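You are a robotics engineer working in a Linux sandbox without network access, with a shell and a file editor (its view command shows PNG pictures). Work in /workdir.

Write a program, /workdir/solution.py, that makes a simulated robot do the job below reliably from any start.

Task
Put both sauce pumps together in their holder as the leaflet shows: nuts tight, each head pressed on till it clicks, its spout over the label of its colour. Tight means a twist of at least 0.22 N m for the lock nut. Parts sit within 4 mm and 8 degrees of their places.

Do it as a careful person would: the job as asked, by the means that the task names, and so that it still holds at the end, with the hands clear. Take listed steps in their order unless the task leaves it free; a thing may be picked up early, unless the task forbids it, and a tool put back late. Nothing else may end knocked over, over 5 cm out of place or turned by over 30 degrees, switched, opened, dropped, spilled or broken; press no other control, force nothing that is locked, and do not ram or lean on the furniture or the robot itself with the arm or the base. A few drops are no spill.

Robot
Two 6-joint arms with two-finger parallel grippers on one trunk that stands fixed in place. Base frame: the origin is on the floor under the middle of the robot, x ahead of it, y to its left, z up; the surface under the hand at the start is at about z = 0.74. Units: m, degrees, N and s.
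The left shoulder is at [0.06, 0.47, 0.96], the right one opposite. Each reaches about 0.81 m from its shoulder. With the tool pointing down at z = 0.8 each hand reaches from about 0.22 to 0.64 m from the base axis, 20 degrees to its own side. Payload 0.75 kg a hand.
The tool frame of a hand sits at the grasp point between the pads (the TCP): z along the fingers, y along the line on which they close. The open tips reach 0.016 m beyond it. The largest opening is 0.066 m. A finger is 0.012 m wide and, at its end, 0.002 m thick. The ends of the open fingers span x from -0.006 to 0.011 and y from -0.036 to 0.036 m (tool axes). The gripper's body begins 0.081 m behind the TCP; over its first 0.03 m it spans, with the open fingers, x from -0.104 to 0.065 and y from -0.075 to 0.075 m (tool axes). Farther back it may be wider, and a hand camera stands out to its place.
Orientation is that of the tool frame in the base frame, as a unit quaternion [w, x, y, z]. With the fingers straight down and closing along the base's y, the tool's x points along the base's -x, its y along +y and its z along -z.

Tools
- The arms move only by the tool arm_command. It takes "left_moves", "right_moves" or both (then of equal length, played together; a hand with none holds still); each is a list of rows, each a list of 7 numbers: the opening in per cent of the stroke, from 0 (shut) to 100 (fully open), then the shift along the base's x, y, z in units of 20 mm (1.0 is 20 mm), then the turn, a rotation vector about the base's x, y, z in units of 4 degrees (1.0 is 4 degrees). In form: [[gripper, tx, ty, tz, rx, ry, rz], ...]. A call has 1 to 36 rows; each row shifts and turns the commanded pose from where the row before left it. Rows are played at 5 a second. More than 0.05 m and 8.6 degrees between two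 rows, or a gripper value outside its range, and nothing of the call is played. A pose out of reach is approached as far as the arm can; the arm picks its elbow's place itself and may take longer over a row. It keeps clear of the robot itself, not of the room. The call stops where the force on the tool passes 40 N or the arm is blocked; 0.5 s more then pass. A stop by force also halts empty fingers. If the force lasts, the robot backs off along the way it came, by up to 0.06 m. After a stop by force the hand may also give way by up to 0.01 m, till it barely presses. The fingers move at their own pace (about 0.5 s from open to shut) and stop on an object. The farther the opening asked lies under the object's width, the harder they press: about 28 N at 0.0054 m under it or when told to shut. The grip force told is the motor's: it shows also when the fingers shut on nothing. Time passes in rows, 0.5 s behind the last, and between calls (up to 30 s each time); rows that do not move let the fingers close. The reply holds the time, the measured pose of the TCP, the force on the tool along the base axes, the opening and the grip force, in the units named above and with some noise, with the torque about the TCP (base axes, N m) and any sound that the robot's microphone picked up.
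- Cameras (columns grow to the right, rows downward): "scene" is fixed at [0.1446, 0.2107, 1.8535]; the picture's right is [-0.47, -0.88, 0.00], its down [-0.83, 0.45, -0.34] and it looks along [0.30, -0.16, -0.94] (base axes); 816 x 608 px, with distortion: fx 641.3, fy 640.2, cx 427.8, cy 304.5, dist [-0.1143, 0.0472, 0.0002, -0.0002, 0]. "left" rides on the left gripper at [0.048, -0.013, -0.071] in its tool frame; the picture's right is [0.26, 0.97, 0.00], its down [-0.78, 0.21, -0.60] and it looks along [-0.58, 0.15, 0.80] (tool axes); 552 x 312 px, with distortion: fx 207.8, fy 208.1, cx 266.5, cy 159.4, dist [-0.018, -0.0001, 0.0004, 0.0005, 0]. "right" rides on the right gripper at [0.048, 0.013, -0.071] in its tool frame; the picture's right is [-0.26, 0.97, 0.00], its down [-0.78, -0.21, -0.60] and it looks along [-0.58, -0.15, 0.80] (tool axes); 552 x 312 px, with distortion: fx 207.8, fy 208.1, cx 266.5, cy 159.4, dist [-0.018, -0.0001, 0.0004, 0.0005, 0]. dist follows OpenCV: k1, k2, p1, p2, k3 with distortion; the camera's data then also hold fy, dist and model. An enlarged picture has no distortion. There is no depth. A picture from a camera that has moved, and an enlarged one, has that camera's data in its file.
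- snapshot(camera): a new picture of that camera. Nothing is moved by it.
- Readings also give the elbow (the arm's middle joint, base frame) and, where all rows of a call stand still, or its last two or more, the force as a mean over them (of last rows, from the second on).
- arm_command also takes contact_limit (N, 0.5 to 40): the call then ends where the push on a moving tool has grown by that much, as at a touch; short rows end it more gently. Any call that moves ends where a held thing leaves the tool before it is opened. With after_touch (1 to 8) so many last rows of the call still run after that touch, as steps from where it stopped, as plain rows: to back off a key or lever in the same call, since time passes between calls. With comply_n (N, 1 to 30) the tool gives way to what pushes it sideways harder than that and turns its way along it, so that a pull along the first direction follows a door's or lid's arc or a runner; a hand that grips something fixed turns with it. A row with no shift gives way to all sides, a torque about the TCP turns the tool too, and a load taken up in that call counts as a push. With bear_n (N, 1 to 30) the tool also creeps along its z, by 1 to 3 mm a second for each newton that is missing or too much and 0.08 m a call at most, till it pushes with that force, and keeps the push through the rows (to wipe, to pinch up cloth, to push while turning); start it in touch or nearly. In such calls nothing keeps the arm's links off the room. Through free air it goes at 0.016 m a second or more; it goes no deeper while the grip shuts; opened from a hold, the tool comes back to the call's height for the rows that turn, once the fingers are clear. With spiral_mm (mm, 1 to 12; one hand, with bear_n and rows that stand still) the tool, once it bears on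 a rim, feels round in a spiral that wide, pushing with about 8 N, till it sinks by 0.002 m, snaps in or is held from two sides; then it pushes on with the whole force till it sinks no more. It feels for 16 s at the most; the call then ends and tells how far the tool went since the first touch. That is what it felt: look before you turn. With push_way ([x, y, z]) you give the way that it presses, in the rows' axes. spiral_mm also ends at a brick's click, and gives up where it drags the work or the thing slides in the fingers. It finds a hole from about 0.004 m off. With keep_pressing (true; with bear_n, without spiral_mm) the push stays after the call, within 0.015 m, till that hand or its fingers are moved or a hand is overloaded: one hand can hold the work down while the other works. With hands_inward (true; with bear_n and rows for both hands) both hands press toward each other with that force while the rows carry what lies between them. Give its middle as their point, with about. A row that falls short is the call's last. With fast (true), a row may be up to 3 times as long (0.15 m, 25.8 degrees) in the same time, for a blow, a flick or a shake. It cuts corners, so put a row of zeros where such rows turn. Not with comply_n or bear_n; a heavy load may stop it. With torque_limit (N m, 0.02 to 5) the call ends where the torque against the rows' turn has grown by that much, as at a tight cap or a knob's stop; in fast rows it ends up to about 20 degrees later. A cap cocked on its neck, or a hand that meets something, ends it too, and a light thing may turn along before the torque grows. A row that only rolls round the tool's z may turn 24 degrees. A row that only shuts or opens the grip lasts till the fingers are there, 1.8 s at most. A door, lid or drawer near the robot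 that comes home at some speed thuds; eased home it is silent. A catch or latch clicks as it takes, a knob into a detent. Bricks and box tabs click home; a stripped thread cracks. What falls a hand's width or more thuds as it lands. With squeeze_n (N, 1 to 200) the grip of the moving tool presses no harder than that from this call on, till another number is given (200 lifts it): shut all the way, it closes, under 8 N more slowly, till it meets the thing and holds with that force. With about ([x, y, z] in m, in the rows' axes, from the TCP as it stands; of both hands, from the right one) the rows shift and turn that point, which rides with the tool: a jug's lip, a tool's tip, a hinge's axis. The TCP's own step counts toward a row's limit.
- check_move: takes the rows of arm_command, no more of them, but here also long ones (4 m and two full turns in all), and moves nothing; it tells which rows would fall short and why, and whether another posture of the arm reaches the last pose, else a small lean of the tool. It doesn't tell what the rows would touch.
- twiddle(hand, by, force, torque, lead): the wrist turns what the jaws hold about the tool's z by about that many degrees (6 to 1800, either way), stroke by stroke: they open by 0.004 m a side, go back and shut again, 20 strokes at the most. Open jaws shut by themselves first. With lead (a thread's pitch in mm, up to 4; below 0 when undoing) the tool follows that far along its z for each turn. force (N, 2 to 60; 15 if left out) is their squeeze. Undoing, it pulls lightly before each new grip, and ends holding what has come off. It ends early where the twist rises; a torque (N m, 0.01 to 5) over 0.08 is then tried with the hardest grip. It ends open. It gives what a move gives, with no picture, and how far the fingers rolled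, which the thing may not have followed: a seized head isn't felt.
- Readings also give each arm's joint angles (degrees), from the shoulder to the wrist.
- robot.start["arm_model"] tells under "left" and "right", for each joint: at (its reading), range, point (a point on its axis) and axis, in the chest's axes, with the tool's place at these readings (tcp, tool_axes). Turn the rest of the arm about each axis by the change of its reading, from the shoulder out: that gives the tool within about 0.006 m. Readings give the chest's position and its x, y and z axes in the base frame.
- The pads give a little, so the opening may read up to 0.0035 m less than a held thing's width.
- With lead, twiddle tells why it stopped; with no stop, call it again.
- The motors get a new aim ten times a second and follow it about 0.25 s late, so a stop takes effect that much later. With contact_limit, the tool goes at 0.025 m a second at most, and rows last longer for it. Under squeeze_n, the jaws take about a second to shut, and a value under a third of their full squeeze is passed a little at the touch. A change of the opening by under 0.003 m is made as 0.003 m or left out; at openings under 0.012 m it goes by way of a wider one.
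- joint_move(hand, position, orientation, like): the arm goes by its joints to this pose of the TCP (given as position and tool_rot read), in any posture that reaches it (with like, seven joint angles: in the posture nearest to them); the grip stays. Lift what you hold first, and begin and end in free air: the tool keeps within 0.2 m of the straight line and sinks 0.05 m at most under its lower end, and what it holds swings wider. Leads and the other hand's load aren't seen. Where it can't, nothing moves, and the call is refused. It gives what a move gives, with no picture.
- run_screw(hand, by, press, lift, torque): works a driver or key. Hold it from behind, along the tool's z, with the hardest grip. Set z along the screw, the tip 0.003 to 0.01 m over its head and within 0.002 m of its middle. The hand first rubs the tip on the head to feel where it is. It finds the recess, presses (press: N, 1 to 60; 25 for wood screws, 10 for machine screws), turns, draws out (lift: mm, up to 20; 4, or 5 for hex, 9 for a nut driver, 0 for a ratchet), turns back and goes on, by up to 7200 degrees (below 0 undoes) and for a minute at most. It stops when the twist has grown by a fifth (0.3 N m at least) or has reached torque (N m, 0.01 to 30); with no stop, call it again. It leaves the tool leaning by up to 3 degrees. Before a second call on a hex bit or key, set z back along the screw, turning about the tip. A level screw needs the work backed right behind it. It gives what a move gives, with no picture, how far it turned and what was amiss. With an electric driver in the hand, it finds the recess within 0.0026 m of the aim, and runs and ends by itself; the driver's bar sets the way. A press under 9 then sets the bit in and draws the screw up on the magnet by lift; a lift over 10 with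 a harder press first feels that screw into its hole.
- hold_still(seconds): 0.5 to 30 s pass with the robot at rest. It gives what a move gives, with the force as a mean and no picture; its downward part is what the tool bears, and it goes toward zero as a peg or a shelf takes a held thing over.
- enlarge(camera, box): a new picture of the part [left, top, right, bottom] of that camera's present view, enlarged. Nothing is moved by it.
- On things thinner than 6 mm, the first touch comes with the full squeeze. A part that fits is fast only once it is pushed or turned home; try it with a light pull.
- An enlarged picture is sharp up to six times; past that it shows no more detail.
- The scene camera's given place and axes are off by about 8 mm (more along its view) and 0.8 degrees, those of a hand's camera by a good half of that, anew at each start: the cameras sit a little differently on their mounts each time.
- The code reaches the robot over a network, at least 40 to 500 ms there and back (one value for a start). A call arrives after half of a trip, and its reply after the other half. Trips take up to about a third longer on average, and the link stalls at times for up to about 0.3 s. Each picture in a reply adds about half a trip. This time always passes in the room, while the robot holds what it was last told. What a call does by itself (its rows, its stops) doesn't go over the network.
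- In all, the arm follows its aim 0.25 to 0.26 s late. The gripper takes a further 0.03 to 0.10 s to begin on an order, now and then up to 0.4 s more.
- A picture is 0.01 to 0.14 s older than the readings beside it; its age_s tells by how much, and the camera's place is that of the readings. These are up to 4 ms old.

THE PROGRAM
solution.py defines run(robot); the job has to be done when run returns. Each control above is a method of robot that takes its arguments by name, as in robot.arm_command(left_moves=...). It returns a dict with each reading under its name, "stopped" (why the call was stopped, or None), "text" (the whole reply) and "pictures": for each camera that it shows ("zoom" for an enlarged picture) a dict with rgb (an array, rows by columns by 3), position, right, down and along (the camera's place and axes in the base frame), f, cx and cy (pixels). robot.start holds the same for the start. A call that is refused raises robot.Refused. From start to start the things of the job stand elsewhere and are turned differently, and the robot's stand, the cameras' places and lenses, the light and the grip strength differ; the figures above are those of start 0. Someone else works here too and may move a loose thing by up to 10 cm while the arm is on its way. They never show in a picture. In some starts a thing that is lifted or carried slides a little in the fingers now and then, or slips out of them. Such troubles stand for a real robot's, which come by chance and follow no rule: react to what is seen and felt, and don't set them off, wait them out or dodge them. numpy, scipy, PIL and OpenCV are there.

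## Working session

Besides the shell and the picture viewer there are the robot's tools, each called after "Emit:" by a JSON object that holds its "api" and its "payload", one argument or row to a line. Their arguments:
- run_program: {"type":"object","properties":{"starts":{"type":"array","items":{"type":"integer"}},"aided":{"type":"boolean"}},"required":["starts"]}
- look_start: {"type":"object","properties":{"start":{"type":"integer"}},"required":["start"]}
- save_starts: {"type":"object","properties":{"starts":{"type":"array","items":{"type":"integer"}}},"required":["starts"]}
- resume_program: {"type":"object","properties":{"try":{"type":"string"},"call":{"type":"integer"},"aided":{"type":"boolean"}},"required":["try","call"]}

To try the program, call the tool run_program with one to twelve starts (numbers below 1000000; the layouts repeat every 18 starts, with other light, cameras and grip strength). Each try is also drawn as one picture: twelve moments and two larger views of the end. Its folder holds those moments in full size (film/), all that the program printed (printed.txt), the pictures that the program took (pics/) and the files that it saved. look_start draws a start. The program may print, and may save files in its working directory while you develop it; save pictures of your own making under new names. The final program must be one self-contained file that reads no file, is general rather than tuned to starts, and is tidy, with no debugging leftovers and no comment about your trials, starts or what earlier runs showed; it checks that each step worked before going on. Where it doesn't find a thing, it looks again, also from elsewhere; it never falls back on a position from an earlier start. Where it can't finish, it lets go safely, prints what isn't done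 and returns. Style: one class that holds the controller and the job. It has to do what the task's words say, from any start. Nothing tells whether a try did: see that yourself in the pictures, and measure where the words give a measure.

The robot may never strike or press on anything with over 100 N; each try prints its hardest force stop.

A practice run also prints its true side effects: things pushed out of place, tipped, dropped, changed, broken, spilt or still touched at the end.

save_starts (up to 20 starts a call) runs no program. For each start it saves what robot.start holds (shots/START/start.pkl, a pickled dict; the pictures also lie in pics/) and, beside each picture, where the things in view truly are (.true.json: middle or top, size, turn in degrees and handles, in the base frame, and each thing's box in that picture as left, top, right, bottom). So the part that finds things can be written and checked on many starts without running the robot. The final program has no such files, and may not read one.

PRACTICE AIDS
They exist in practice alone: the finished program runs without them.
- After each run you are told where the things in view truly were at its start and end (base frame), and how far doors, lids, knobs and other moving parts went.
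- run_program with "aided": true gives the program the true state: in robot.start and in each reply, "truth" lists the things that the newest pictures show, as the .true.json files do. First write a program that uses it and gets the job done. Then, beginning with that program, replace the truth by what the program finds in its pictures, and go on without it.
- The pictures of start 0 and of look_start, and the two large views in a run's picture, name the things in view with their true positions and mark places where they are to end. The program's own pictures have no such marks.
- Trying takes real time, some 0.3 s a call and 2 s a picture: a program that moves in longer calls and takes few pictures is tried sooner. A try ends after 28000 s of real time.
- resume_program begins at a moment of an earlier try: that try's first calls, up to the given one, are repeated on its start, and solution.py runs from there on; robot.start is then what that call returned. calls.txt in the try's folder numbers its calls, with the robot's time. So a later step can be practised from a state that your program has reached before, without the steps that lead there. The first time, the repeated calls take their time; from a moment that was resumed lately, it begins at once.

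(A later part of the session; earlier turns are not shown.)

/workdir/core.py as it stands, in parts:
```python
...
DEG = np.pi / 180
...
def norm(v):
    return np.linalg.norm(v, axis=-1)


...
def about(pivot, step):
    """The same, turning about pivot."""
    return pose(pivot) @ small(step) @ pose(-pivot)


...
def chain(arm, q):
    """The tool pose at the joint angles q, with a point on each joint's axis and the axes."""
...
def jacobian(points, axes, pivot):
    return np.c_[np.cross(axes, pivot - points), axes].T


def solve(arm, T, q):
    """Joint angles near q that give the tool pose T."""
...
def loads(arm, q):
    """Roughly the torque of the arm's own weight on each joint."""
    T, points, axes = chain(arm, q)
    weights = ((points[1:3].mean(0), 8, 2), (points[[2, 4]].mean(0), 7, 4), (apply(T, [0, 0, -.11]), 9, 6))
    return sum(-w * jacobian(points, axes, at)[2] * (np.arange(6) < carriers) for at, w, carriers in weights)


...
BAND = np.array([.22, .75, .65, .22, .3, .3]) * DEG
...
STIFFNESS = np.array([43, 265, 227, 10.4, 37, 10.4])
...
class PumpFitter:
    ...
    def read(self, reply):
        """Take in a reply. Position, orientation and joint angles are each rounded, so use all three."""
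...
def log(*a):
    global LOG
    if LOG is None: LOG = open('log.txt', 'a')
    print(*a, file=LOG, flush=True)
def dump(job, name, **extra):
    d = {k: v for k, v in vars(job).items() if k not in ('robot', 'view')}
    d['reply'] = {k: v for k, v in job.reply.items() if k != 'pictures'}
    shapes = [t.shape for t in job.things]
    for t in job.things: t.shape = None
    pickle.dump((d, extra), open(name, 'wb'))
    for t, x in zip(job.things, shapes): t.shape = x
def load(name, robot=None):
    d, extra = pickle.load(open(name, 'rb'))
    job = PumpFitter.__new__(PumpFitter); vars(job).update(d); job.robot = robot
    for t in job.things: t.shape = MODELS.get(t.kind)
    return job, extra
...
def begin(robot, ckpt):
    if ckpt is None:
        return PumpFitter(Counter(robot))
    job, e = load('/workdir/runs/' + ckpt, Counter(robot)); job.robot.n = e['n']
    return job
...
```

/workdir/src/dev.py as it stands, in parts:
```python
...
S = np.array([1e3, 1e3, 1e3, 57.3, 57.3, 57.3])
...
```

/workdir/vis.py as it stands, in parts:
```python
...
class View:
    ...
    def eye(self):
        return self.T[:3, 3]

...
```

Emit:
{"api": "run_program", "payload": {
  "starts": [180,181,183,185,193],
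  "aided": true
}}

```text
start 180: the program ran to its end; ended at 365 s after 166 calls; force stops 0; side effects: none; picture: runs/028_start180/film.png
truly, at the start (base frame, m): sauce pump holder middle [0.422, 0.013, 0.787], turned 85.0 degrees; square sauce jar middle [0.562, 0.403, 0.8], turned 143.0 degrees; jar cover middle [0.388, 0.397, 0.76], turned -92.0 degrees; pump barrel middle [0.535, -0.191, 0.808], turned -90.0 degrees; pump plunger middle [0.535, -0.326, 0.795], turned -90.0 degrees; return spring middle [0.46, -0.191, 0.775], turned -90.0 degrees; valve ball middle [0.39, -0.191, 0.753], turned -90.0 degrees; portion collar middle [0.315, -0.191, 0.752], turned -90.0 degrees; square sauce jar middle [0.533, 0.256, 0.8], turned -92.0 degrees; jar cover middle [0.368, 0.261, 0.76], turned 179.0 degrees; pump barrel middle [0.535, -0.256, 0.808], turned -90.0 degrees; pump plunger middle [0.572, -0.416, 0.795], turned -75.0 degrees; return spring middle [0.46, -0.256, 0.775], turned -90.0 degrees; valve ball middle [0.39, -0.256, 0.753], turned -90.0 degrees; portion collar middle [0.315, -0.256, 0.752], turned -90.0 degrees; lock nut middle [0.45, -0.313, 0.757], turned -90.0 degrees
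truly, at the end (base frame, m): sauce pump holder middle [0.422, 0.013, 0.787], turned 85.0 degrees; square sauce jar middle [0.562, 0.403, 0.8], turned 143.0 degrees; jar cover middle [0.388, 0.397, 0.76], turned -92.0 degrees; pump barrel middle [0.535, -0.191, 0.808], turned -90.0 degrees; pump plunger middle [0.535, -0.326, 0.795], turned -90.0 degrees; return spring middle [0.46, -0.191, 0.775], turned -90.0 degrees; valve ball middle [0.39, -0.191, 0.753], turned -90.0 degrees; portion collar middle [0.315, -0.191, 0.752], turned -90.0 degrees; square sauce jar middle [0.533, 0.256, 0.8], turned -92.0 degrees; jar cover middle [0.368, 0.261, 0.76], turned 179.0 degrees; pump barrel middle [0.535, -0.256, 0.808], turned -90.0 degrees; pump plunger middle [0.572, -0.416, 0.795], turned -75.0 degrees; return spring middle [0.46, -0.256, 0.775], turned -90.0 degrees; valve ball middle [0.39, -0.256, 0.753], turned -90.0 degrees; portion collar middle [0.315, -0.256, 0.752], turned -90.0 degrees; lock nut middle [0.45, -0.313, 0.757], turned -90.0 degrees

start 181: the program ran to its end; ended at 381 s after 166 calls; force stops 0; side effects: none; picture: runs/028_start181/film.png
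truly, at the start (base frame, m): sauce pump holder middle [0.525, 0.066, 0.787], turned 73.0 degrees; square sauce jar middle [0.548, 0.48, 0.8], turned -87.0 degrees; jar cover middle [0.44, 0.45, 0.76], turned 6.0 degrees; pump barrel middle [0.585, -0.141, 0.808], turned -90.0 degrees; pump plunger middle [0.602, -0.401, 0.79], turned -100.0 degrees; return spring middle [0.51, -0.141, 0.775], turned -90.0 degrees; valve ball middle [0.44, -0.141, 0.753], turned -90.0 degrees; portion collar middle [0.365, -0.141, 0.752], turned -90.0 degrees; square sauce jar middle [0.556, 0.344, 0.8], turned -87.0 degrees; jar cover middle [0.406, 0.336, 0.76], turned -87.0 degrees; pump barrel middle [0.585, -0.206, 0.808], turned -90.0 degrees; pump plunger middle [0.566, -0.301, 0.795], turned 142.0 degrees; return spring middle [0.51, -0.206, 0.775], turned -90.0 degrees; valve ball middle [0.44, -0.206, 0.753], turned -90.0 degrees; portion collar middle [0.365, -0.206, 0.752], turned -90.0 degrees; lock nut middle [0.5, -0.263, 0.757], turned -90.0 degrees
truly, at the end (base frame, m): sauce pump holder middle [0.525, 0.066, 0.787], turned 73.0 degrees; square sauce jar middle [0.548, 0.48, 0.8], turned -87.0 degrees; jar cover middle [0.44, 0.45, 0.76], turned 6.0 degrees; pump barrel middle [0.585, -0.141, 0.808], turned -90.0 degrees; pump plunger middle [0.602, -0.401, 0.79], turned -100.0 degrees; return spring middle [0.51, -0.141, 0.775], turned -90.0 degrees; valve ball middle [0.44, -0.141, 0.753], turned -90.0 degrees; portion collar middle [0.365, -0.141, 0.752], turned -90.0 degrees; square sauce jar middle [0.556, 0.344, 0.8], turned -87.0 degrees; jar cover middle [0.406, 0.336, 0.76], turned -87.0 degrees; pump barrel middle [0.585, -0.206, 0.808], turned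 -90.0 degrees; pump plunger middle [0.566, -0.301, 0.795], turned 142.0 degrees; return spring middle [0.51, -0.206, 0.775], turned -90.0 degrees; valve ball middle [0.44, -0.206, 0.753], turned -90.0 degrees; portion collar middle [0.365, -0.206, 0.752], turned -90.0 degrees; lock nut middle [0.5, -0.263, 0.757], turned -90.0 degrees

start 183: the program ran to its end; ended at 401 s after 166 calls; force stops 0; side effects: none; picture: runs/028_start183/film.png
truly, at the start (base frame, m): sauce pump holder middle [0.444, 0.054, 0.787], turned 24.0 degrees; square sauce jar middle [0.578, 0.434, 0.8], turned -176.0 degrees; jar cover middle [0.36, 0.476, 0.76], turned 109.0 degrees; pump barrel middle [0.585, -0.141, 0.808], turned -90.0 degrees; pump plunger middle [0.596, -0.426, 0.79], turned -125.0 degrees; return spring middle [0.51, -0.141, 0.775], turned -90.0 degrees; valve ball middle [0.44, -0.141, 0.753], turned -90.0 degrees; portion collar middle [0.365, -0.141, 0.752], turned -90.0 degrees; square sauce jar middle [0.547, 0.324, 0.8], turned -88.0 degrees; jar cover middle [0.377, 0.324, 0.76], turned 94.0 degrees; pump barrel middle [0.585, -0.206, 0.808], turned -90.0 degrees; pump plunger middle [0.585, -0.341, 0.795], turned -90.0 degrees; return spring middle [0.51, -0.206, 0.775], turned -90.0 degrees; valve ball middle [0.44, -0.206, 0.753], turned -90.0 degrees; portion collar middle [0.365, -0.206, 0.752], turned -90.0 degrees; lock nut middle [0.5, -0.263, 0.757], turned -90.0 degrees
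truly, at the end (base frame, m): sauce pump holder middle [0.444, 0.054, 0.787], turned 24.0 degrees; square sauce jar middle [0.578, 0.434, 0.8], turned -176.0 degrees; jar cover middle [0.36, 0.476, 0.76], turned 109.0 degrees; pump barrel middle [0.585, -0.141, 0.808], turned -90.0 degrees; pump plunger middle [0.596, -0.426, 0.79], turned -125.0 degrees; return spring middle [0.51, -0.141, 0.775], turned -90.0 degrees; valve ball middle [0.44, -0.141, 0.753], turned -90.0 degrees; portion collar middle [0.365, -0.141, 0.752], turned -90.0 degrees; square sauce jar middle [0.547, 0.324, 0.8], turned -88.0 degrees; jar cover middle [0.377, 0.324, 0.76], turned 94.0 degrees; pump barrel middle [0.585, -0.206, 0.808], turned -90.0 degrees; pump plunger middle [0.585, -0.341, 0.795], turned -90.0 degrees; return spring middle [0.51, -0.206, 0.775], turned -90.0 degrees; valve ball middle [0.44, -0.206, 0.753], turned -90.0 degrees; portion collar middle [0.365, -0.206, 0.752], turned -90.0 degrees; lock nut middle [0.5, -0.263, 0.757], turned -90.0 degrees

start 185: the program ran to its end; ended at 415 s after 166 calls; force stops 0; side effects: none; picture: runs/028_start185/film.png
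truly, at the start (base frame, m): sauce pump holder middle [0.452, 0.016, 0.787], turned -90.0 degrees; square sauce jar middle [0.467, 0.401, 0.8], turned -90.0 degrees; jar cover middle [0.34, 0.431, 0.76], turned -29.0 degrees; pump barrel middle [0.535, -0.189, 0.808], turned -89.0 degrees; pump plunger middle [0.521, -0.36, 0.795], turned -27.0 degrees; return spring middle [0.46, -0.19, 0.775], turned -89.0 degrees; valve ball middle [0.39, -0.192, 0.753], turned -89.0 degrees; portion collar middle [0.315, -0.193, 0.752], turned -89.0 degrees; square sauce jar middle [0.511, 0.289, 0.8], turned -90.0 degrees; jar cover middle [0.361, 0.29, 0.76], turned -90.0 degrees; pump barrel middle [0.537, -0.254, 0.808], turned -89.0 degrees; pump plunger middle [0.498, -0.486, 0.79], turned 132.0 degrees; return spring middle [0.462, -0.255, 0.775], turned -89.0 degrees; valve ball middle [0.392, -0.257, 0.753], turned -89.0 degrees; portion collar middle [0.317, -0.258, 0.752], turned -89.0 degrees; lock nut middle [0.453, -0.312, 0.757], turned -89.0 degrees
truly, at the end (base frame, m): sauce pump holder middle [0.452, 0.016, 0.787], turned -90.0 degrees; square sauce jar middle [0.467, 0.401, 0.8], turned -90.0 degrees; jar cover middle [0.34, 0.431, 0.76], turned -29.0 degrees; pump barrel middle [0.535, -0.189, 0.808], turned -89.0 degrees; pump plunger middle [0.521, -0.36, 0.795], turned -27.0 degrees; return spring middle [0.46, -0.19, 0.775], turned -89.0 degrees; valve ball middle [0.39, -0.192, 0.753], turned -89.0 degrees; portion collar middle [0.315, -0.193, 0.752], turned -89.0 degrees; square sauce jar middle [0.511, 0.289, 0.8], turned -90.0 degrees; jar cover middle [0.361, 0.29, 0.76], turned -90.0 degrees; pump barrel middle [0.537, -0.254, 0.808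], turned -89.0 degrees; pump plunger middle [0.498, -0.486, 0.79], turned 132.0 degrees; return spring middle [0.462, -0.255, 0.775], turned -89.0 degrees; valve ball middle [0.392, -0.257, 0.753], turned -89.0 degrees; portion collar middle [0.317, -0.258, 0.752], turned -89.0 degrees; lock nut middle [0.453, -0.312, 0.757], turned -89.0 degrees

start 193: the program ran to its end; ended at 364 s after 166 calls; force stops 0; side effects: none; picture: runs/028_start193/film.png
truly, at the start (base frame, m): sauce pump holder middle [0.472, -0.049, 0.787], turned 84.0 degrees; square sauce jar middle [0.549, 0.363, 0.8], turned -87.0 degrees; jar cover middle [0.399, 0.356, 0.76], turned -87.0 degrees; pump barrel middle [0.535, -0.241, 0.808], turned -90.0 degrees; pump plunger middle [0.568, -0.427, 0.795], turned 22.0 degrees; return spring middle [0.46, -0.241, 0.775], turned -90.0 degrees; valve ball middle [0.39, -0.241, 0.753], turned -90.0 degrees; portion collar middle [0.315, -0.241, 0.752], turned -90.0 degrees; square sauce jar middle [0.545, 0.245, 0.8], turned -10.0 degrees; jar cover middle [0.374, 0.222, 0.76], turned 18.0 degrees; pump barrel middle [0.535, -0.306, 0.808], turned -90.0 degrees; pump plunger middle [0.496, -0.523, 0.79], turned -19.0 degrees; return spring middle [0.46, -0.306, 0.775], turned -90.0 degrees; valve ball middle [0.39, -0.306, 0.753], turned -90.0 degrees; portion collar middle [0.315, -0.306, 0.752], turned -90.0 degrees; lock nut middle [0.45, -0.363, 0.757], turned -90.0 degrees
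truly, at the end (base frame, m): sauce pump holder middle [0.472, -0.049, 0.787], turned 84.0 degrees; square sauce jar middle [0.549, 0.363, 0.8], turned -87.0 degrees; jar cover middle [0.399, 0.356, 0.76], turned -87.0 degrees; pump barrel middle [0.535, -0.241, 0.808], turned -90.0 degrees; pump plunger middle [0.568, -0.427, 0.795], turned 22.0 degrees; return spring middle [0.46, -0.241, 0.775], turned -90.0 degrees; valve ball middle [0.39, -0.241, 0.753], turned -90.0 degrees; portion collar middle [0.315, -0.241, 0.752], turned -90.0 degrees; square sauce jar middle [0.545, 0.245, 0.8], turned -10.0 degrees; jar cover middle [0.374, 0.222, 0.76], turned 18.0 degrees; pump barrel middle [0.535, -0.306, 0.808], turned -90.0 degrees; pump plunger middle [0.496, -0.523, 0.79], turned -19.0 degrees; return spring middle [0.46, -0.306, 0.775], turned -90.0 degrees; valve ball middle [0.39, -0.306, 0.753], turned -90.0 degrees; portion collar middle [0.315, -0.306, 0.752], turned -90.0 degrees; lock nut middle [0.45, -0.363, 0.757], turned -90.0 degrees
```

```bash
cd /workdir && cat > fa.py <<'E'
from core import *
import glob
def calls(d):
    out=[]
    with open(d+'/calls.pkl','rb') as f:
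        while True:
            try: out.append(pickle.load(f))
            except EOFError: return out
def series(d,name,ck='begin.pkl'):
    job,_=load(d+'/'+ck); arm=getattr(job,name); C=calls(d)
    st=job.reply; w,*xyz=st[name+'_tool_rot']
    cmd=chain(arm,arm.rest)[0]; qc=arm.rest.copy(); R=[]
    for n,k,kw,r,fn in C:
        job.read(r); path=[qc]
        for row in kw.get(name+'_moves') or []:
            row=np.array(row); cmd=about(cmd[:3,3],np.r_[row[1:4]*.02,row[4:]*4*DEG])@cmd; qc=solve(arm,cmd,qc); path.append(qc)
        if r.get('stopped') and name+'_moves' in kw: cmd=chain(arm,arm.q)[0]; qc=arm.q.copy()
        T,p,a=chain(arm,arm.q); J=jacobian(p,a,T[:3,3]); W=np.r_[r[name+'_force'],r[name+'_wrist_torque']]
        R.append(Record(n=n,k=k,mine=name+'_moves' in kw,fn=fn,q=arm.q.copy(),qc=qc.copy(),path=np.array(path),tau=W@J,W=W,J=J,load=loads(arm,arm.q),stop=r.get('stopped'),T=T,kw=kw,width=arm.width))
    return R
if __name__=='__main__':
    import core; core.log_reply=lambda *a:None
    R=series(sys.argv[1],'right')
    for a,b in list(zip(R,R[1:]))[int(sys.argv[2]):int(sys.argv[3])]:
        print('%3d %-9s'%(b.n,b.fn[-3][:9] if b.k!='hold_still' else 'hold'),'dq',np.round((b.q-a.q)/DEG,2),'lag',np.round((b.qc-b.q)/DEG,2),'tau/kp',np.round(b.tau/STIFFNESS/DEG,2))
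E
python3 fa.py runs/028_start180 1 40; grep -h "approach\|descend" runs/028_start180/log.txt | head -14
```

```text
  3 glide     dq [ 19.47  44.34 -35.67  22.37 -27.84 -51.75] lag [ 0.19 -0.46 -0.33 -1.4  -0.89  1.05] tau/kp [ 0.25  0.03  0.05 -0.01  0.23 -0.2 ]
  4 approach  dq [-0.6   0.01  1.77  0.53 -2.32 -1.79] lag [ 0.37 -0.54 -0.34 -1.44 -1.05  1.31] tau/kp [ 0.02  0.07  0.07 -0.15  0.04  0.01]
  5 approach  dq [ 0.26 -0.22  1.02  0.35 -0.72 -0.19] lag [ 0.34 -0.58 -0.71 -1.73 -0.89  1.57] tau/kp [ 0.15  0.09  0.16 -0.18  0.38  0.14]
  6 approach  dq [ 0.13  0.03 -0.31 -0.32 -0.37  0.22] lag [ 0.31 -0.48 -0.62 -1.59 -0.67  1.58] tau/kp [ 0.13  0.14  0.3  -0.43  0.85  0.13]
  7 approach  dq [ 0.03  0.47 -0.79  0.05  0.67  0.2 ] lag [ 0.35 -0.67 -0.33 -1.74 -0.93  1.67] tau/kp [ 0.03  0.1   0.2  -0.67  0.54 -0.21]
  8 glide     dq [-0.02  0.54  1.26  0.42 -1.71 -0.71] lag [ 0.37 -0.56 -0.26 -1.42 -1.06  1.35] tau/kp [-0.36  0.1   0.07 -0.18  0.13  0.3 ]
  9 glide     dq [-0.03  0.59  1.72  0.36 -2.17 -0.49] lag [ 0.37 -0.57 -0.77 -1.34 -0.61  1.15] tau/kp [-0.22 -0.01  0.02 -0.43  0.1  -0.15]
 10 glide     dq [ 0.1  -1.58 -4.23 -1.9   5.4   2.6 ] lag [ 0.37 -0.94 -0.08 -1.34 -0.9   1.24] tau/kp [ 0.13  0.08  0.17 -0.26  0.43 -0.05]
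 11 <module>  dq [-0.   -0.02 -0.03 -0.02  0.19 -0.03] lag [ 0.31 -1.17  0.27 -1.21 -1.29  1.25] tau/kp [ 0.45  0.06 -0.13  0.48 -0.72 -0.2 ]
 12 <module>  dq [-0.32 -0.02 -1.1   0.52 -1.01 -0.13] lag [ 0.41 -0.9  -0.27 -1.46 -1.37  1.35] tau/kp [-0.5   0.15  0.21 -1.14  0.5  -0.12]
 13 <module>  dq [-0.02 -0.34 -2.3  -0.5   0.17 -0.  ] lag [ 0.48 -1.86  0.12 -1.27 -1.17  1.17] tau/kp [ 0.37  0.18  0.1   0.    0.01 -0.07]
 14 <module>  dq [-0.01 -1.67 -0.02  0.22 -0.03  0.23] lag [ 0.45 -2.09  1.24 -1.6  -1.56  1.32] tau/kp [-0.19  0.13 -0.21  0.18 -1.25 -0.04]
 15 hold      dq [-0.01 -0.05  0.03 -0.    0.01 -0.  ] lag [ 0.46 -2.05  1.21 -1.59 -1.57  1.32] tau/kp [-0.28  0.03 -0.27  0.39 -1.29  0.23]
 16 <module>  dq [-0.63 -0.19  1.16  0.7  -0.37 -1.24] lag [ 0.72 -1.54  0.27 -2.14 -0.79  2.12] tau/kp [-0.31  0.15 -0.19 -0.01 -1.16 -0.04]
 17 <module>  dq [ 0.06 -1.15 -0.04 -0.62  0.33  1.21] lag [ 0.72 -1.99  0.73 -1.66 -1.2   1.42] tau/kp [-0.35  0.06 -0.16 -0.34 -0.88 -0.18]
 18 <module>  dq [-0.02 -0.19  0.69 -0.2  -0.14 -0.11] lag [ 0.56 -1.22  0.55 -1.77 -1.25  1.53] tau/kp [ 0.04  0.09 -0.23  0.53 -1.12  0.01]
 19 <module>  dq [0.01 0.05 1.34 0.02 0.02 0.62] lag [ 0.31 -0.41  0.54 -1.4  -0.99  1.14] tau/kp [ 0.63 -0.08 -0.13  0.92 -0.31 -0.05]
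 20 hold      dq [-0.01  0.03  0.03  0.02  0.02  0.06] lag [ 0.32 -0.43  0.51 -1.42 -1.01  1.07] tau/kp [ 0.2  -0.14 -0.2   0.59 -0.51 -0.01]
 21 glide     dq [ 16.04  -6.87  11.94 -18.54   5.19  30.26] lag [ 0.36 -0.04 -0.72 -1.33 -0.27  1.5 ] tau/kp [-0.56  0.07  0.29 -0.99  0.93 -0.12]
 22 approach  dq [ 0.15  1.33  2.85  0.7  -3.87  0.7 ] lag [ 0.3  -0.12 -1.05 -1.39 -0.    1.01] tau/kp [-0.11  0.12  0.01 -0.39 -0.1  -0.2 ]
 23 approach  dq [-0.19  0.52 -0.71  0.42  0.18 -1.09] lag [ 0.3  -0.2  -0.76 -1.68 -0.29  1.45] tau/kp [0.22 0.09 0.13 0.57 0.33 0.19]
 24 approach  dq [ 0.04 -0.36  0.97 -0.57 -0.78  0.59] lag [ 0.12 -0.08 -1.01 -1.25 -0.06  0.87] tau/kp [-0.06  0.08  0.09 -0.27  0.2  -0.11]
 25 approach  dq [-0.09  0.48 -1.24  0.05  0.69 -0.23] lag [ 0.09 -0.09 -0.8  -1.06 -0.17  0.76] tau/kp [0.08 0.1  0.12 0.37 0.16 0.27]
 26 glide     dq [-0.28  0.72  1.42  0.25 -2.06 -0.59] lag [ 0.4  -0.1  -0.89 -1.43 -0.18  1.48] tau/kp [0.44 0.12 0.2  0.94 0.46 0.26]
 27 glide     dq [-0.12  0.75  1.18  0.38 -2.03 -0.27] lag [ 0.24 -0.09 -0.71 -1.51 -0.2   1.22] tau/kp [-0.14  0.08  0.1  -0.25  0.11 -0.07]
 28 glide     dq [ 0.23 -1.93 -4.44 -0.51  6.28  0.67] lag [ 0.18 -0.44 -0.03 -1.   -0.39  0.79] tau/kp [ 0.14  0.08 -0.07  0.1  -0.39 -0.03]
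 29 <module>  dq [ 0.25  0.01  0.21  0.15  0.21 -0.29] lag [ 0.46 -0.79  0.11 -1.16 -0.48  0.91] tau/kp [-0.51 -0.05 -0.3  -0.73 -1.05 -0.13]
 30 <module>  dq [ 0.46 -2.8  -0.04 -0.02  0.08  0.2 ] lag [ 0.38 -1.07 -0.43 -1.06 -0.51  1.  ] tau/kp [-0.04  0.14  0.04 -0.1  -0.22 -0.02]
 31 <module>  dq [ 0.2  -0.33 -0.01  0.04 -0.26  0.2 ] lag [ 0.34 -1.03 -0.14 -0.93 -0.59  1.  ] tau/kp [ 0.13  0.1  -0.09  0.23 -0.54  0.03]
 32 <module>  dq [-0.03 -0.16  0.43  0.43 -0.53 -0.05] lag [ 0.38 -0.96 -0.03 -1.47 -0.03  1.25] tau/kp [ 0.13 -0.02 -0.22 -0.09 -0.9  -0.2 ]
 33 hold      dq [ 0.   -0.03 -0.01  0.    0.06  0.  ] lag [ 0.38 -0.93 -0.02 -1.47 -0.09  1.25] tau/kp [-0.13  0.06 -0.16 -0.3  -0.84 -0.1 ]
 34 <module>  dq [ 0.2  -0.07  0.03 -0.4   0.38  0.36] lag [ 0.35 -0.89  0.03 -1.2  -0.55  0.83] tau/kp [ 0.32  0.13 -0.03  0.52 -0.56  0.1 ]
 35 <module>  dq [ 0.03 -1.16 -0.01 -0.04  0.09 -0.33] lag [ 0.5  -1.12 -0.04 -1.35 -0.7   1.36] tau/kp [-0.08  0.21 -0.   -0.19 -0.46 -0.04]
 36 <module>  dq [ 0.16  0.02 -0.98 -0.16 -0.71  0.24] lag [ 0.34 -0.75 -0.38 -1.17 -0.38  1.12] tau/kp [0.1  0.18 0.1  0.14 0.1  0.04]
 37 <module>  dq [ 0.04 -0.07 -0.41 -0.03  0.17  0.  ] lag [ 0.4  -1.21 -0.35 -1.14 -0.61  1.01] tau/kp [-0.26  0.23  0.12 -0.32 -0.06 -0.05]
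 38 hold      dq [ 0.01 -0.03 -0.11  0.04  0.02  0.  ] lag [ 0.39 -1.18 -0.23 -1.19 -0.63  1.01] tau/kp [-0.48  0.19  0.13 -0.57  0.05 -0.06]
 39 glide     dq [  1.   -12.2   24.69 -30.29  -8.6   54.37] lag [ 0.36  0.34 -0.56 -0.88  0.13  0.98] tau/kp [-0.54  0.07  0.22  0.31  0.62  0.13]
 40 approach  dq [ 0.5   2.38  2.03 -1.6  -3.61  2.85] lag [ 0.06  0.15 -0.7  -1.01 -0.03  1.04] tau/kp [ 0.68  0.1  -0.01  0.54 -0.34 -0.13]
 41 approach  dq [-0.69 -0.2   0.41 -0.14 -1.07 -0.26] lag [ 0.25  0.2  -0.69 -1.09  0.36  1.35] tau/kp [-0.27  0.04  0.08  0.32  0.19  0.27]
approach [ 0.61 -1.56 -1.11 -0.15  0.1   0.03]
approach [-1.16 -0.4  -2.73 -0.06  0.26  0.11]
approach [ 0.62  0.19  0.95  0.07 -0.34  0.02]
approach [0.53 0.54 0.07 0.05 0.08 0.1 ]
descend [ 0.39 -0.69  1.19 -0.11 -0.05 -0.15]
descend [-0.09 -1.9  -1.72 -0.22  0.05 -0.49]
approach [-0.97 -0.45 -2.28  0.03  0.27 -0.51]
approach [-0.62  0.77  0.1   0.04  0.21  0.17]
approach [-0.84  0.07 -0.3  -0.05 -0.13 -0.17]
approach [ 0.41  0.44  1.05 -0.01 -0.2  -0.05]
descend [ 1.2  -1.6  -0.31 -0.07  0.02  0.1 ]
descend [ 0.44 -0.01  1.    0.22  0.09 -0.1 ]
approach [-2.25  0.4  -2.39 -0.36  0.31  0.17]
approach [ 0.46  0.47  0.08  0.15 -0.08  0.23]
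```

```bash
cd /workdir && cat > fb.py <<'E'
from fa import *
import core; core.log_reply=lambda *a:None
D=[]
for d in sorted(glob.glob('runs/028_start*')):
    job,_=load(d+'/begin.pkl')
    for name in('right','left'):
        R=[r for r in series(d,name) if r.mine or r.k=='hold_still']; D.append((getattr(job,name),R))
pickle.dump(D,open('fb.pkl','wb'))
E
python3 fb.py; cat > fc.py <<'E'
from core import *
D=pickle.load(open('fb.pkl','rb'))
def groups(R):
    g=[]
    for a,b in zip(R,R[1:]):
        if norm(b.q-a.q)>12*DEG: g.append([])
        elif g and b.mine: g[-1].append((a,b))
    return [x for x in g if len(x)>8]
G=[g for arm,R in D for g in groups(R)]
print(len(G))
def stair(g,ta,tb,sub=2,gain=1.):
    aim=g[0][0].qc.copy(); out=[]
    for a,b in g:
        P=[]
        for p0,p1 in zip(b.path,b.path[1:]):
            for s in range(1,sub+1):
                c=p0+(p1-p0)*s/sub; e=b.J@(c-aim)
                if norm(e[:3])>ta or norm(e[3:])>tb: aim=aim+gain*(c-aim)
                P.append(aim)
        out.append(np.array(P))
    return out
def score(ta,tb,**k):
    res=[]
    for g in G:
        rows=[]
        for (a,b),P in zip(g,stair(g,ta,tb,**k)):
            if b.fn[-3]=='approach':
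                s=np.sign(P[-4]-P[-1]+1e-9) if False else np.sign(b.path[-2]-b.path[-1])
                rows.append((s*(s*P[-12:]).max(0)-b.q, s))
        x=np.array([r[0] for r in rows]); s=np.array([r[1] for r in rows])
        if (s==s[0]).all(): res.append((x-x.mean(0))*np.sqrt(len(x)/(len(x)-1)))
    res=np.concatenate(res); return np.sqrt((res**2).mean(0))/DEG,len(res)
for ta in(0,.0005,.001,.0015,.002,.003):
    for tb in(0,.3,.5,.6,1,2):
        if (ta==0)==(tb==0): print(ta,tb,*score(ta,tb*DEG))
E
python3 fc.py | sed 's/\s\+/ /g'
```

```text
45
0 0 [0.08 0.11 0.18 0.17 0.17 0.21] 176
0.0005 0.3 [0.08 0.11 0.19 0.17 0.17 0.21] 176
0.0005 0.5 [0.08 0.11 0.19 0.17 0.17 0.21] 176
0.0005 0.6 [0.08 0.11 0.19 0.17 0.17 0.21] 176
0.0005 1 [0.08 0.11 0.19 0.17 0.17 0.21] 176
0.0005 2 [0.08 0.11 0.19 0.17 0.17 0.21] 176
0.001 0.3 [0.08 0.11 0.18 0.17 0.17 0.21] 176
0.001 0.5 [0.08 0.11 0.18 0.17 0.17 0.21] 176
0.001 0.6 [0.08 0.11 0.18 0.17 0.17 0.21] 176
0.001 1 [0.08 0.11 0.18 0.17 0.17 0.21] 176
0.001 2 [0.08 0.11 0.18 0.17 0.17 0.21] 176
0.0015 0.3 [0.08 0.11 0.2 0.17 0.18 0.21] 176
0.0015 0.5 [0.08 0.11 0.2 0.17 0.18 0.21] 176
0.0015 0.6 [0.08 0.11 0.2 0.17 0.18 0.21] 176
0.0015 1 [0.08 0.11 0.2 0.17 0.18 0.21] 176
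0.0015 2 [0.08 0.11 0.2 0.17 0.18 0.21] 176
0.002 0.3 [0.08 0.11 0.18 0.17 0.17 0.21] 176
0.002 0.5 [0.08 0.11 0.18 0.17 0.17 0.21] 176
0.002 0.6 [0.08 0.11 0.18 0.17 0.17 0.21] 176
0.002 1 [0.08 0.11 0.18 0.17 0.17 0.21] 176
0.002 2 [0.08 0.11 0.18 0.17 0.17 0.21] 176
0.003 0.3 [0.08 0.12 0.19 0.17 0.17 0.21] 176
0.003 0.5 [0.08 0.11 0.19 0.17 0.17 0.21] 176
0.003 0.6 [0.08 0.11 0.19 0.17 0.17 0.21] 176
0.003 1 [0.08 0.11 0.19 0.17 0.17 0.21] 176
0.003 2 [0.08 0.11 0.19 0.17 0.17 0.21] 176
```

```bash
cd /workdir && cat > fd.py <<'E'
from core import *
import glob,re
A=[];Dd=[]
for d in sorted(glob.glob('runs/028_start*')):
    for l in open(d+'/log.txt'):
        if l.startswith(('approach','descend')):
            (A if l[0]=='a' else Dd).append(np.array(l[l.index('[')+1:l.index(']')].split(),float))
A=np.array(A).reshape(-1,4,6); Dd=np.array(Dd).reshape(-1,2,6)
for name,X in(('approach',A),('descend',Dd)):
    for k in range(X.shape[1]):
        lat=norm(X[:,k,:2]); print(name,k,'lat pct50,90,max',np.percentile(lat,[50,90,100]),'z mean/sd',X[:,k,2].mean().round(2),X[:,k,2].std().round(2))
exec(open('fc.py').read().split('print(len(G))')[0])
# Cartesian residual of approaches
for g in G[:8]:
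    x=np.array([b.qc-b.q for a,b in g if b.fn[-3]=='approach']); J=g[0][1].J
    print(np.round(g[0][1].q/DEG)); print(np.round((x-x.mean(0))@J.T*S,2))
E
python3 fd.py
```

```text
approach 0 lat pct50,90,max [2.29 3.17 3.88] z mean/sd -2.41 1.86
approach 1 lat pct50,90,max [1.03 1.76 3.02] z mean/sd -0.75 1.19
approach 2 lat pct50,90,max [0.82 1.3  1.85] z mean/sd -0.28 1.65
approach 3 lat pct50,90,max [0.84 1.44 2.13] z mean/sd 0.45 1.51
descend 0 lat pct50,90,max [0.69 1.32 2.01] z mean/sd 0.18 1.12
descend 1 lat pct50,90,max [0.87 1.64 2.08] z mean/sd 0.12 0.92
[ 35.  22.  82.  21.  46. -38.]
[[-0.44  0.37 -0.94  0.06  0.01  0.11]
 [ 0.89  0.25  1.45  0.06 -0.22 -0.01]
 [-0.05 -0.07 -0.36 -0.04  0.19 -0.  ]
 [-0.4  -0.55 -0.15 -0.07  0.02 -0.09]]
[50. 13. 95.  2. 48. -5.]
[[-0.4   0.7   0.71 -0.02 -0.04  0.13]
 [-0.07 -0.2  -0.08 -0.03 -0.17 -0.19]
 [ 0.56 -0.07  0.25  0.02  0.02  0.02]
 [-0.09 -0.43 -0.88  0.03  0.19  0.04]]
[ 53.  -1. 118. -30.  37.  52.]
[[ 0.72 -0.17  0.67  0.02 -0.22  0.03]
 [-0.41 -0.53 -0.12 -0.24 -0.05 -0.17]
 [ 0.01  0.24  0.18  0.22  0.1   0.18]
 [-0.32  0.47 -0.73  0.01  0.16 -0.04]]
[ 31.  -6. 123.  28.  41. -55.]
[[-0.12 -0.51  0.9   0.14  0.03  0.12]
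 [ 0.06  0.98  0.39 -0.08 -0.1   0.12]
 [ 0.64 -0.18 -0.24  0.02 -0.08 -0.2 ]
 [-0.58 -0.29 -1.05 -0.07  0.15 -0.04]]
[37. 33. 60. -9. 66. 23.]
[[-0.8   0.3   1.11  0.19 -0.02  0.01]
 [ 0.17 -0.2   1.84 -0.04 -0.09 -0.08]
 [ 0.36  0.15 -0.85  0.09 -0.02 -0.05]
 [ 0.27 -0.25 -2.1  -0.24  0.13  0.11]]
[ 35.  13.  93. -16.  43.  29.]
[[-0.17  0.29 -0.57 -0.03  0.08 -0.02]
 [-0.44 -0.11  0.24 -0.18 -0.03  0.07]
 [-0.03  0.01  0.53  0.14 -0.   -0.1 ]
 [ 0.64 -0.19 -0.2   0.08 -0.05  0.05]]
[ 43.  33.  62. -12.  64.  30.]
[[ 0.08 -0.05  2.79  0.23 -0.13  0.13]
 [-0.31 -0.56 -0.5  -0.13  0.11 -0.06]
 [ 0.43 -0.6  -3.03 -0.12  0.21 -0.07]
 [-0.21  1.22  0.74  0.02 -0.19  0.01]]
[53. 11. 99. -5. 38.  9.]
[[ 0.36 -0.73  0.33  0.14 -0.05 -0.08]
 [ 0.11 -0.23  0.39 -0.16  0.05 -0.02]
 [-0.07 -0.05  0.45  0.03 -0.13  0.01]
 [-0.4   1.01 -1.18  0.    0.13  0.08]]
```

```bash
cd /workdir && cat > fe.py <<'E'
exec(open('fc.py').read().split('print(len(G))')[0])
from scipy.optimize import least_squares
def play_op(q,P,c,b):
    for p in P: q=np.clip(q,p-c-b,p-c+b)
    return q
out=[]
for gi,g in enumerate(G):
    def res(x): return np.concatenate([play_op(a.q,b.path,x[:6],x[6:])-b.q for a,b in g])/DEG
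    x0=np.r_[np.mean([b.qc-b.q for a,b in g],0),BAND]
    r=least_squares(res,x0,loss='soft_l1',f_scale=.15,diff_step=1e-3); e=r.fun.reshape(-1,6)
    out.append(np.r_[r.x/DEG,g[0][1].load,e.std(0),g[0][1].q/DEG])
    if gi<18: print(gi,'centre',r.x[:6]/DEG,'band',r.x[6:]/DEG,'load',g[0][1].load[[1,2,4]])
O=np.array(out); print('rms',O[:,18:24].mean(0))
st=np.arange(len(O))//9; left=np.arange(len(O))%9>=7
for s in range(5): print('start',s,'R',O[(st==s)&~left,6:12].mean(0),'L',O[(st==s)&left,6:12].mean(0))
for j in range(6):
    X=np.c_[np.ones(len(O)),abs(O[:,12+j])]; w=np.linalg.lstsq(X,O[:,6+j],rcond=None)[0]; print(j,'band ~',w,'res',(O[:,6+j]-X@w).std().round(3),'sd',O[:,6+j].std().round(3), 'load range',O[:,12+j].min().round(2),O[:,12+j].max().round(2))
pickle.dump(O,open('fe.pkl','wb'))
E
python3 fe.py
```

```text
0 centre [ 0.5  -0.85  0.04 -1.48 -0.94  1.35] band [0.11 1.01 0.35 0.12 0.34 0.05] load [7.42 4.03 0.36]
1 centre [ 0.31 -0.25 -0.37 -1.22 -0.27  1.05] band [0.08 0.86 0.34 0.09 0.19 0.07] load [6.4  3.88 0.33]
2 centre [ 0.21  0.3  -0.67 -0.73  0.18  0.95] band [0.15 0.64 0.57 0.14 0.34 0.04] load [4.78 3.71 0.27]
3 centre [ 0.68 -0.15  0.26 -1.25 -1.54  1.22] band [0.11 0.61 0.38 0.27 0.08 0.25] load [4.27 3.67 0.23]
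4 centre [ 0.14 -0.61 -0.48 -0.57  0.12  0.46] band [0.15 0.81 0.35 0.24 0.18 0.05] load [8.28 4.04 0.29]
5 centre [ 0.18 -0.35 -0.28 -1.01  0.07  1.  ] band [0.18 0.82 0.39 0.12 0.22 0.18] load [6.55 4.02 0.39]
6 centre [ 0.09 -0.94  0.28 -0.51 -0.33  0.39] band [0.12 0.97 0.27 0.18 0.29 0.24] load [8.28 4.04 0.29]
7 centre [ 0.5  -0.24  0.32 -2.11 -0.58  2.11] band [0.07 0.79 0.33 0.26 0.31 0.31] load [6.29 3.96 0.43]
8 centre [ 0.48 -1.28  1.24 -1.2  -2.14  0.95] band [0.14 0.98 0.13 0.25 0.35 0.39] load [7.7  3.92 0.26]
9 centre [ 0.09  2.36 -0.77 -0.47  0.46  0.39] band [0.18 3.98 0.46 0.12 0.06 0.08] load [8.6  4.1  0.34]
10 centre [ 0.36 -1.08  0.5  -1.05 -1.02  0.77] band [0.16 0.88 0.35 0.16 0.16 0.24] load [8.22 3.94 0.23]
11 centre [ 0.33 -0.59 -0.16 -1.18 -0.31  1.11] band [0.13 0.73 0.43 0.11 0.19 0.17] load [6.63 3.96 0.36]
12 centre [ 0.28 -0.98  0.05 -0.84 -0.    0.83] band [0.17 0.92 0.35 0.19 0.1  0.27] load [8.21 4.04 0.37]
13 centre [ 0.3  -1.01  0.78 -1.15 -0.96  1.1 ] band [0.17 0.64 0.31 0.13 0.21 0.09] load [5.57 3.91 0.33]
14 centre [ 0.3  -0.76  0.24 -0.62  0.07  0.99] band [0.19 0.81 0.38 0.46 0.32 0.18] load [6.46 3.9  0.31]
15 centre [ 0.3  -1.79  1.41 -0.85 -1.57  0.47] band [0.21 0.83 0.3  0.17 0.13 0.23] load [7.98 4.07 0.31]
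16 centre [ 0.39 -0.38 -0.15 -1.16 -0.49  1.14] band [ 0.13  0.73  0.52  0.18 -0.01  0.16] load [7.21 3.89 0.29]
17 centre [ 0.45 -0.68  0.46 -1.51 -1.34  1.41] band [0.18 0.89 0.35 0.12 0.25 0.25] load [7.17 3.92 0.34]
rms [0.07 0.1  0.18 0.15 0.17 0.19]
start 0 R [0.13 0.82 0.38 0.17 0.23 0.12] L [0.1  0.88 0.23 0.26 0.33 0.35]
start 1 R [0.17 1.26 0.37 0.19 0.17 0.18] L [0.16 0.81 0.43 0.15 0.12 0.21]
start 2 R [ 0.16  0.85  0.37  0.22 -0.19  0.18] L [0.16 0.99 0.32 0.06 0.2  0.12]
start 3 R [0.14 0.77 0.37 0.15 0.26 0.14] L [0.17 0.77 0.34 0.13 0.18 0.15]
start 4 R [0.16 0.87 0.31 0.18 0.19 0.17] L [0.77 0.81 0.49 0.22 0.13 0.19]
0 band ~ [0.18 0.  ] res 0.194 sd 0.194 load range 0.0 0.0
1 band ~ [-0.    0.13] res 0.456 sd 0.495 load range 2.89 9.18
2 band ~ [ 0.93 -0.14] res 0.109 sd 0.11 load range 3.63 4.12
3 band ~ [0.15 0.23] res 0.083 sd 0.085 load range -0.25 0.24
4 band ~ [ 0.41 -0.83] res 0.462 sd 0.464 load range 0.22 0.43
5 band ~ [   0.2  -143.89] res 0.102 sd 0.104 load range -0.0 0.0
```

```bash
cd /workdir && cat > ff.py <<'E'
exec(open('fc.py').read().split('print(len(G))')[0])
rows=[[] for _ in range(6)]
for gi,g in enumerate(G):
    M=[(np.sign(np.round((b.path[-2]-b.path[-1])/DEG,3)),(b.qc-b.q)/DEG,b) for a,b in g if b.fn[-3] in('approach','glide') and b.fn[-2]=='follow']
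    s=np.array([m[0] for m in M]); l=np.array([m[1] for m in M])
    for j in range(6):
        if (s[:,j]>0).any() and (s[:,j]<0).any(): rows[j].append((BAND[j]/DEG+(l[s[:,j]>0,j].mean()-l[s[:,j]<0,j].mean())/2,g[0][1].load[j],gi//9,g[0][1].q[2]/DEG))
for j in range(6):
    r=np.array(rows[j]); X=np.c_[np.ones(len(r)),r[:,1]]; w=np.linalg.lstsq(X,r[:,0],rcond=None)[0]
    print(j,len(r),'band mean %.2f sd %.2f'%(r[:,0].mean(),r[:,0].std()),'fit',np.round(w,3).tolist(),'res %.2f'%(r[:,0]-X@w).std(),'per start',[round(r[r[:,2]==k,0].mean(),2) for k in range(5)], 'corr q3 %.2f'%np.corrcoef(r[:,0],r[:,3])[0,1])
E
python3 ff.py
```

```text
0 37 band mean 0.19 sd 0.03 fit [0.189, 0.0] res 0.03 per start [np.float64(0.18), np.float64(0.19), np.float64(0.2), np.float64(0.2), np.float64(0.17)] corr q3 -0.01
1 44 band mean 0.82 sd 0.11 fit [0.468, 0.051] res 0.08 per start [np.float64(0.85), np.float64(0.83), np.float64(0.81), np.float64(0.8), np.float64(0.8)] corr q3 -0.60
2 45 band mean 0.37 sd 0.09 fit [0.595, -0.057] res 0.09 per start [np.float64(0.37), np.float64(0.36), np.float64(0.42), np.float64(0.36), np.float64(0.35)] corr q3 -0.00
3 42 band mean 0.20 sd 0.11 fit [0.198, 0.071] res 0.11 per start [np.float64(0.22), np.float64(0.18), np.float64(0.2), np.float64(0.23), np.float64(0.15)] corr q3 -0.16
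4 45 band mean 0.30 sd 0.10 fit [0.402, -0.337] res 0.10 per start [np.float64(0.31), np.float64(0.29), np.float64(0.31), np.float64(0.3), np.float64(0.27)] corr q3 0.29
5 41 band mean 0.24 sd 0.13 fit [0.232, 94.393] res 0.13 per start [np.float64(0.27), np.float64(0.24), np.float64(0.23), np.float64(0.27), np.float64(0.17)] corr q3 -0.11
```

```bash
cd /workdir && cat > fg.py <<'E'
exec(open('fc.py').read().split('print(len(G))')[0])
A=[];Y=[];idx=[]
for gi,g in enumerate(G):
    for a,b in g:
        if b.fn[-3] in('approach','glide') and b.fn[-2]=='follow':
            s=np.sign(np.round((b.path[-2]-b.path[-1])/DEG,3)); band=np.array([.19,.47+.051*b.load[1],.37,.2,.3,.24])*DEG
            lag=b.qc-b.q-s*(band-BAND); k=2*(gi//9)+(gi%9>=7)
            X=np.zeros((6,60+3+6)); X[:,6*k:6*k+6]=np.eye(6); X[:,60:63]=(b.J*b.load)[:,[1,2,4]]*DEG; X[:,63:]=b.J*DEG
            A.append(X*S[:,None]*[[1],[1],[1],[4],[4],[4]]); Y.append(b.J@lag*S*[1,1,1,4,4,4]); idx.append(gi)
A=np.array(A);Y=np.array(Y);idx=np.array(idx)
for name,cols in(('const',range(60)),('sag',range(63)),('sag+joint',range(69))):
    X=A[:,:,list(cols)].reshape(-1,len(cols)); w=np.linalg.lstsq(X,Y.ravel(),rcond=1e-6)[0]; r=(Y.ravel()-X@w).reshape(-1,6)
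    m=np.array([r[idx==k].mean(0) for k in set(idx)])
    print(name,'posture-mean residual',m.std(0),'within',(r-m[idx]).std(0),w[60:]); print('  offsets',w[:6]*S,w[6:12]*S,w[12:18]*S)
E
python3 fg.py
```

```text
const posture-mean residual [0.96 0.78 2.78 1.1  1.6  0.42] within [0.54 0.53 1.12 0.53 0.45 0.52] []
  offsets [ 1.81  0.62  5.51  0.11 -1.04 -0.4 ] [ 0.83 -0.32  3.06 -0.12 -1.52  0.64] [ 0.16 -0.3   8.09  0.3  -1.13 -0.43]
sag posture-mean residual [0.86 0.7  0.41 0.53 1.23 0.35] within [0.53 0.55 1.14 0.53 0.45 0.52] [-0.14 -0.07 -0.61]
  offsets [ 0.63 -0.43 -4.96 -0.77  0.   -0.4 ] [-0.61  1.02 -8.39  0.89 -0.47  0.62] [-0.99 -1.51 -4.1  -0.76 -0.13 -0.43]
sag+joint posture-mean residual [0.85 0.69 0.43 0.81 0.8  0.29] within [0.53 0.55 1.14 0.52 0.45 0.52] [-0.15 -0.03  0.07 -0.16  0.11 -0.17  0.14 -0.32 -0.93]
  offsets [-0.4   0.15 -4.77 -0.58  0.22 -1.01] [-1.79  0.38 -8.22  0.76 -0.12  1.19] [-2.15 -0.95 -3.93 -0.62  0.15 -1.04]
```

```bash
cd /workdir && cat >> fg.py <<'E'
print()
one=A[:,:,60]/265+A[:,:,61]/227+A[:,:,62]/37
for name,X in(('one',np.concatenate([A[:,:,:60],one[:,:,None]/DEG],2)),('sh',A[:,:,:61]),('sh+el',A[:,:,:62]),('one+j',np.concatenate([A[:,:,:60],one[:,:,None]/DEG,A[:,:,63:]],2))):
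    X=X.reshape(-1,X.shape[2]); w=np.linalg.lstsq(X,Y.ravel(),rcond=1e-6)[0]; r=(Y.ravel()-X@w).reshape(-1,6)
    m=np.array([r[idx==k].mean(0) for k in set(idx)]); print(name,m.std(0),w[60:])
E
python3 fg.py | tail -4
```

```text
one [0.9  0.74 0.45 0.58 1.23 0.34] [-0.57]
sh [0.92 0.73 0.47 0.54 1.27 0.42] [-0.15]
sh+el [0.88 0.65 0.42 0.53 1.25 0.42] [-0.14 -0.12]
one+j [0.84 0.7  0.42 0.81 0.84 0.3 ] [-0.59 -0.14 -0.13  0.3   0.18  0.01 -0.96]
```

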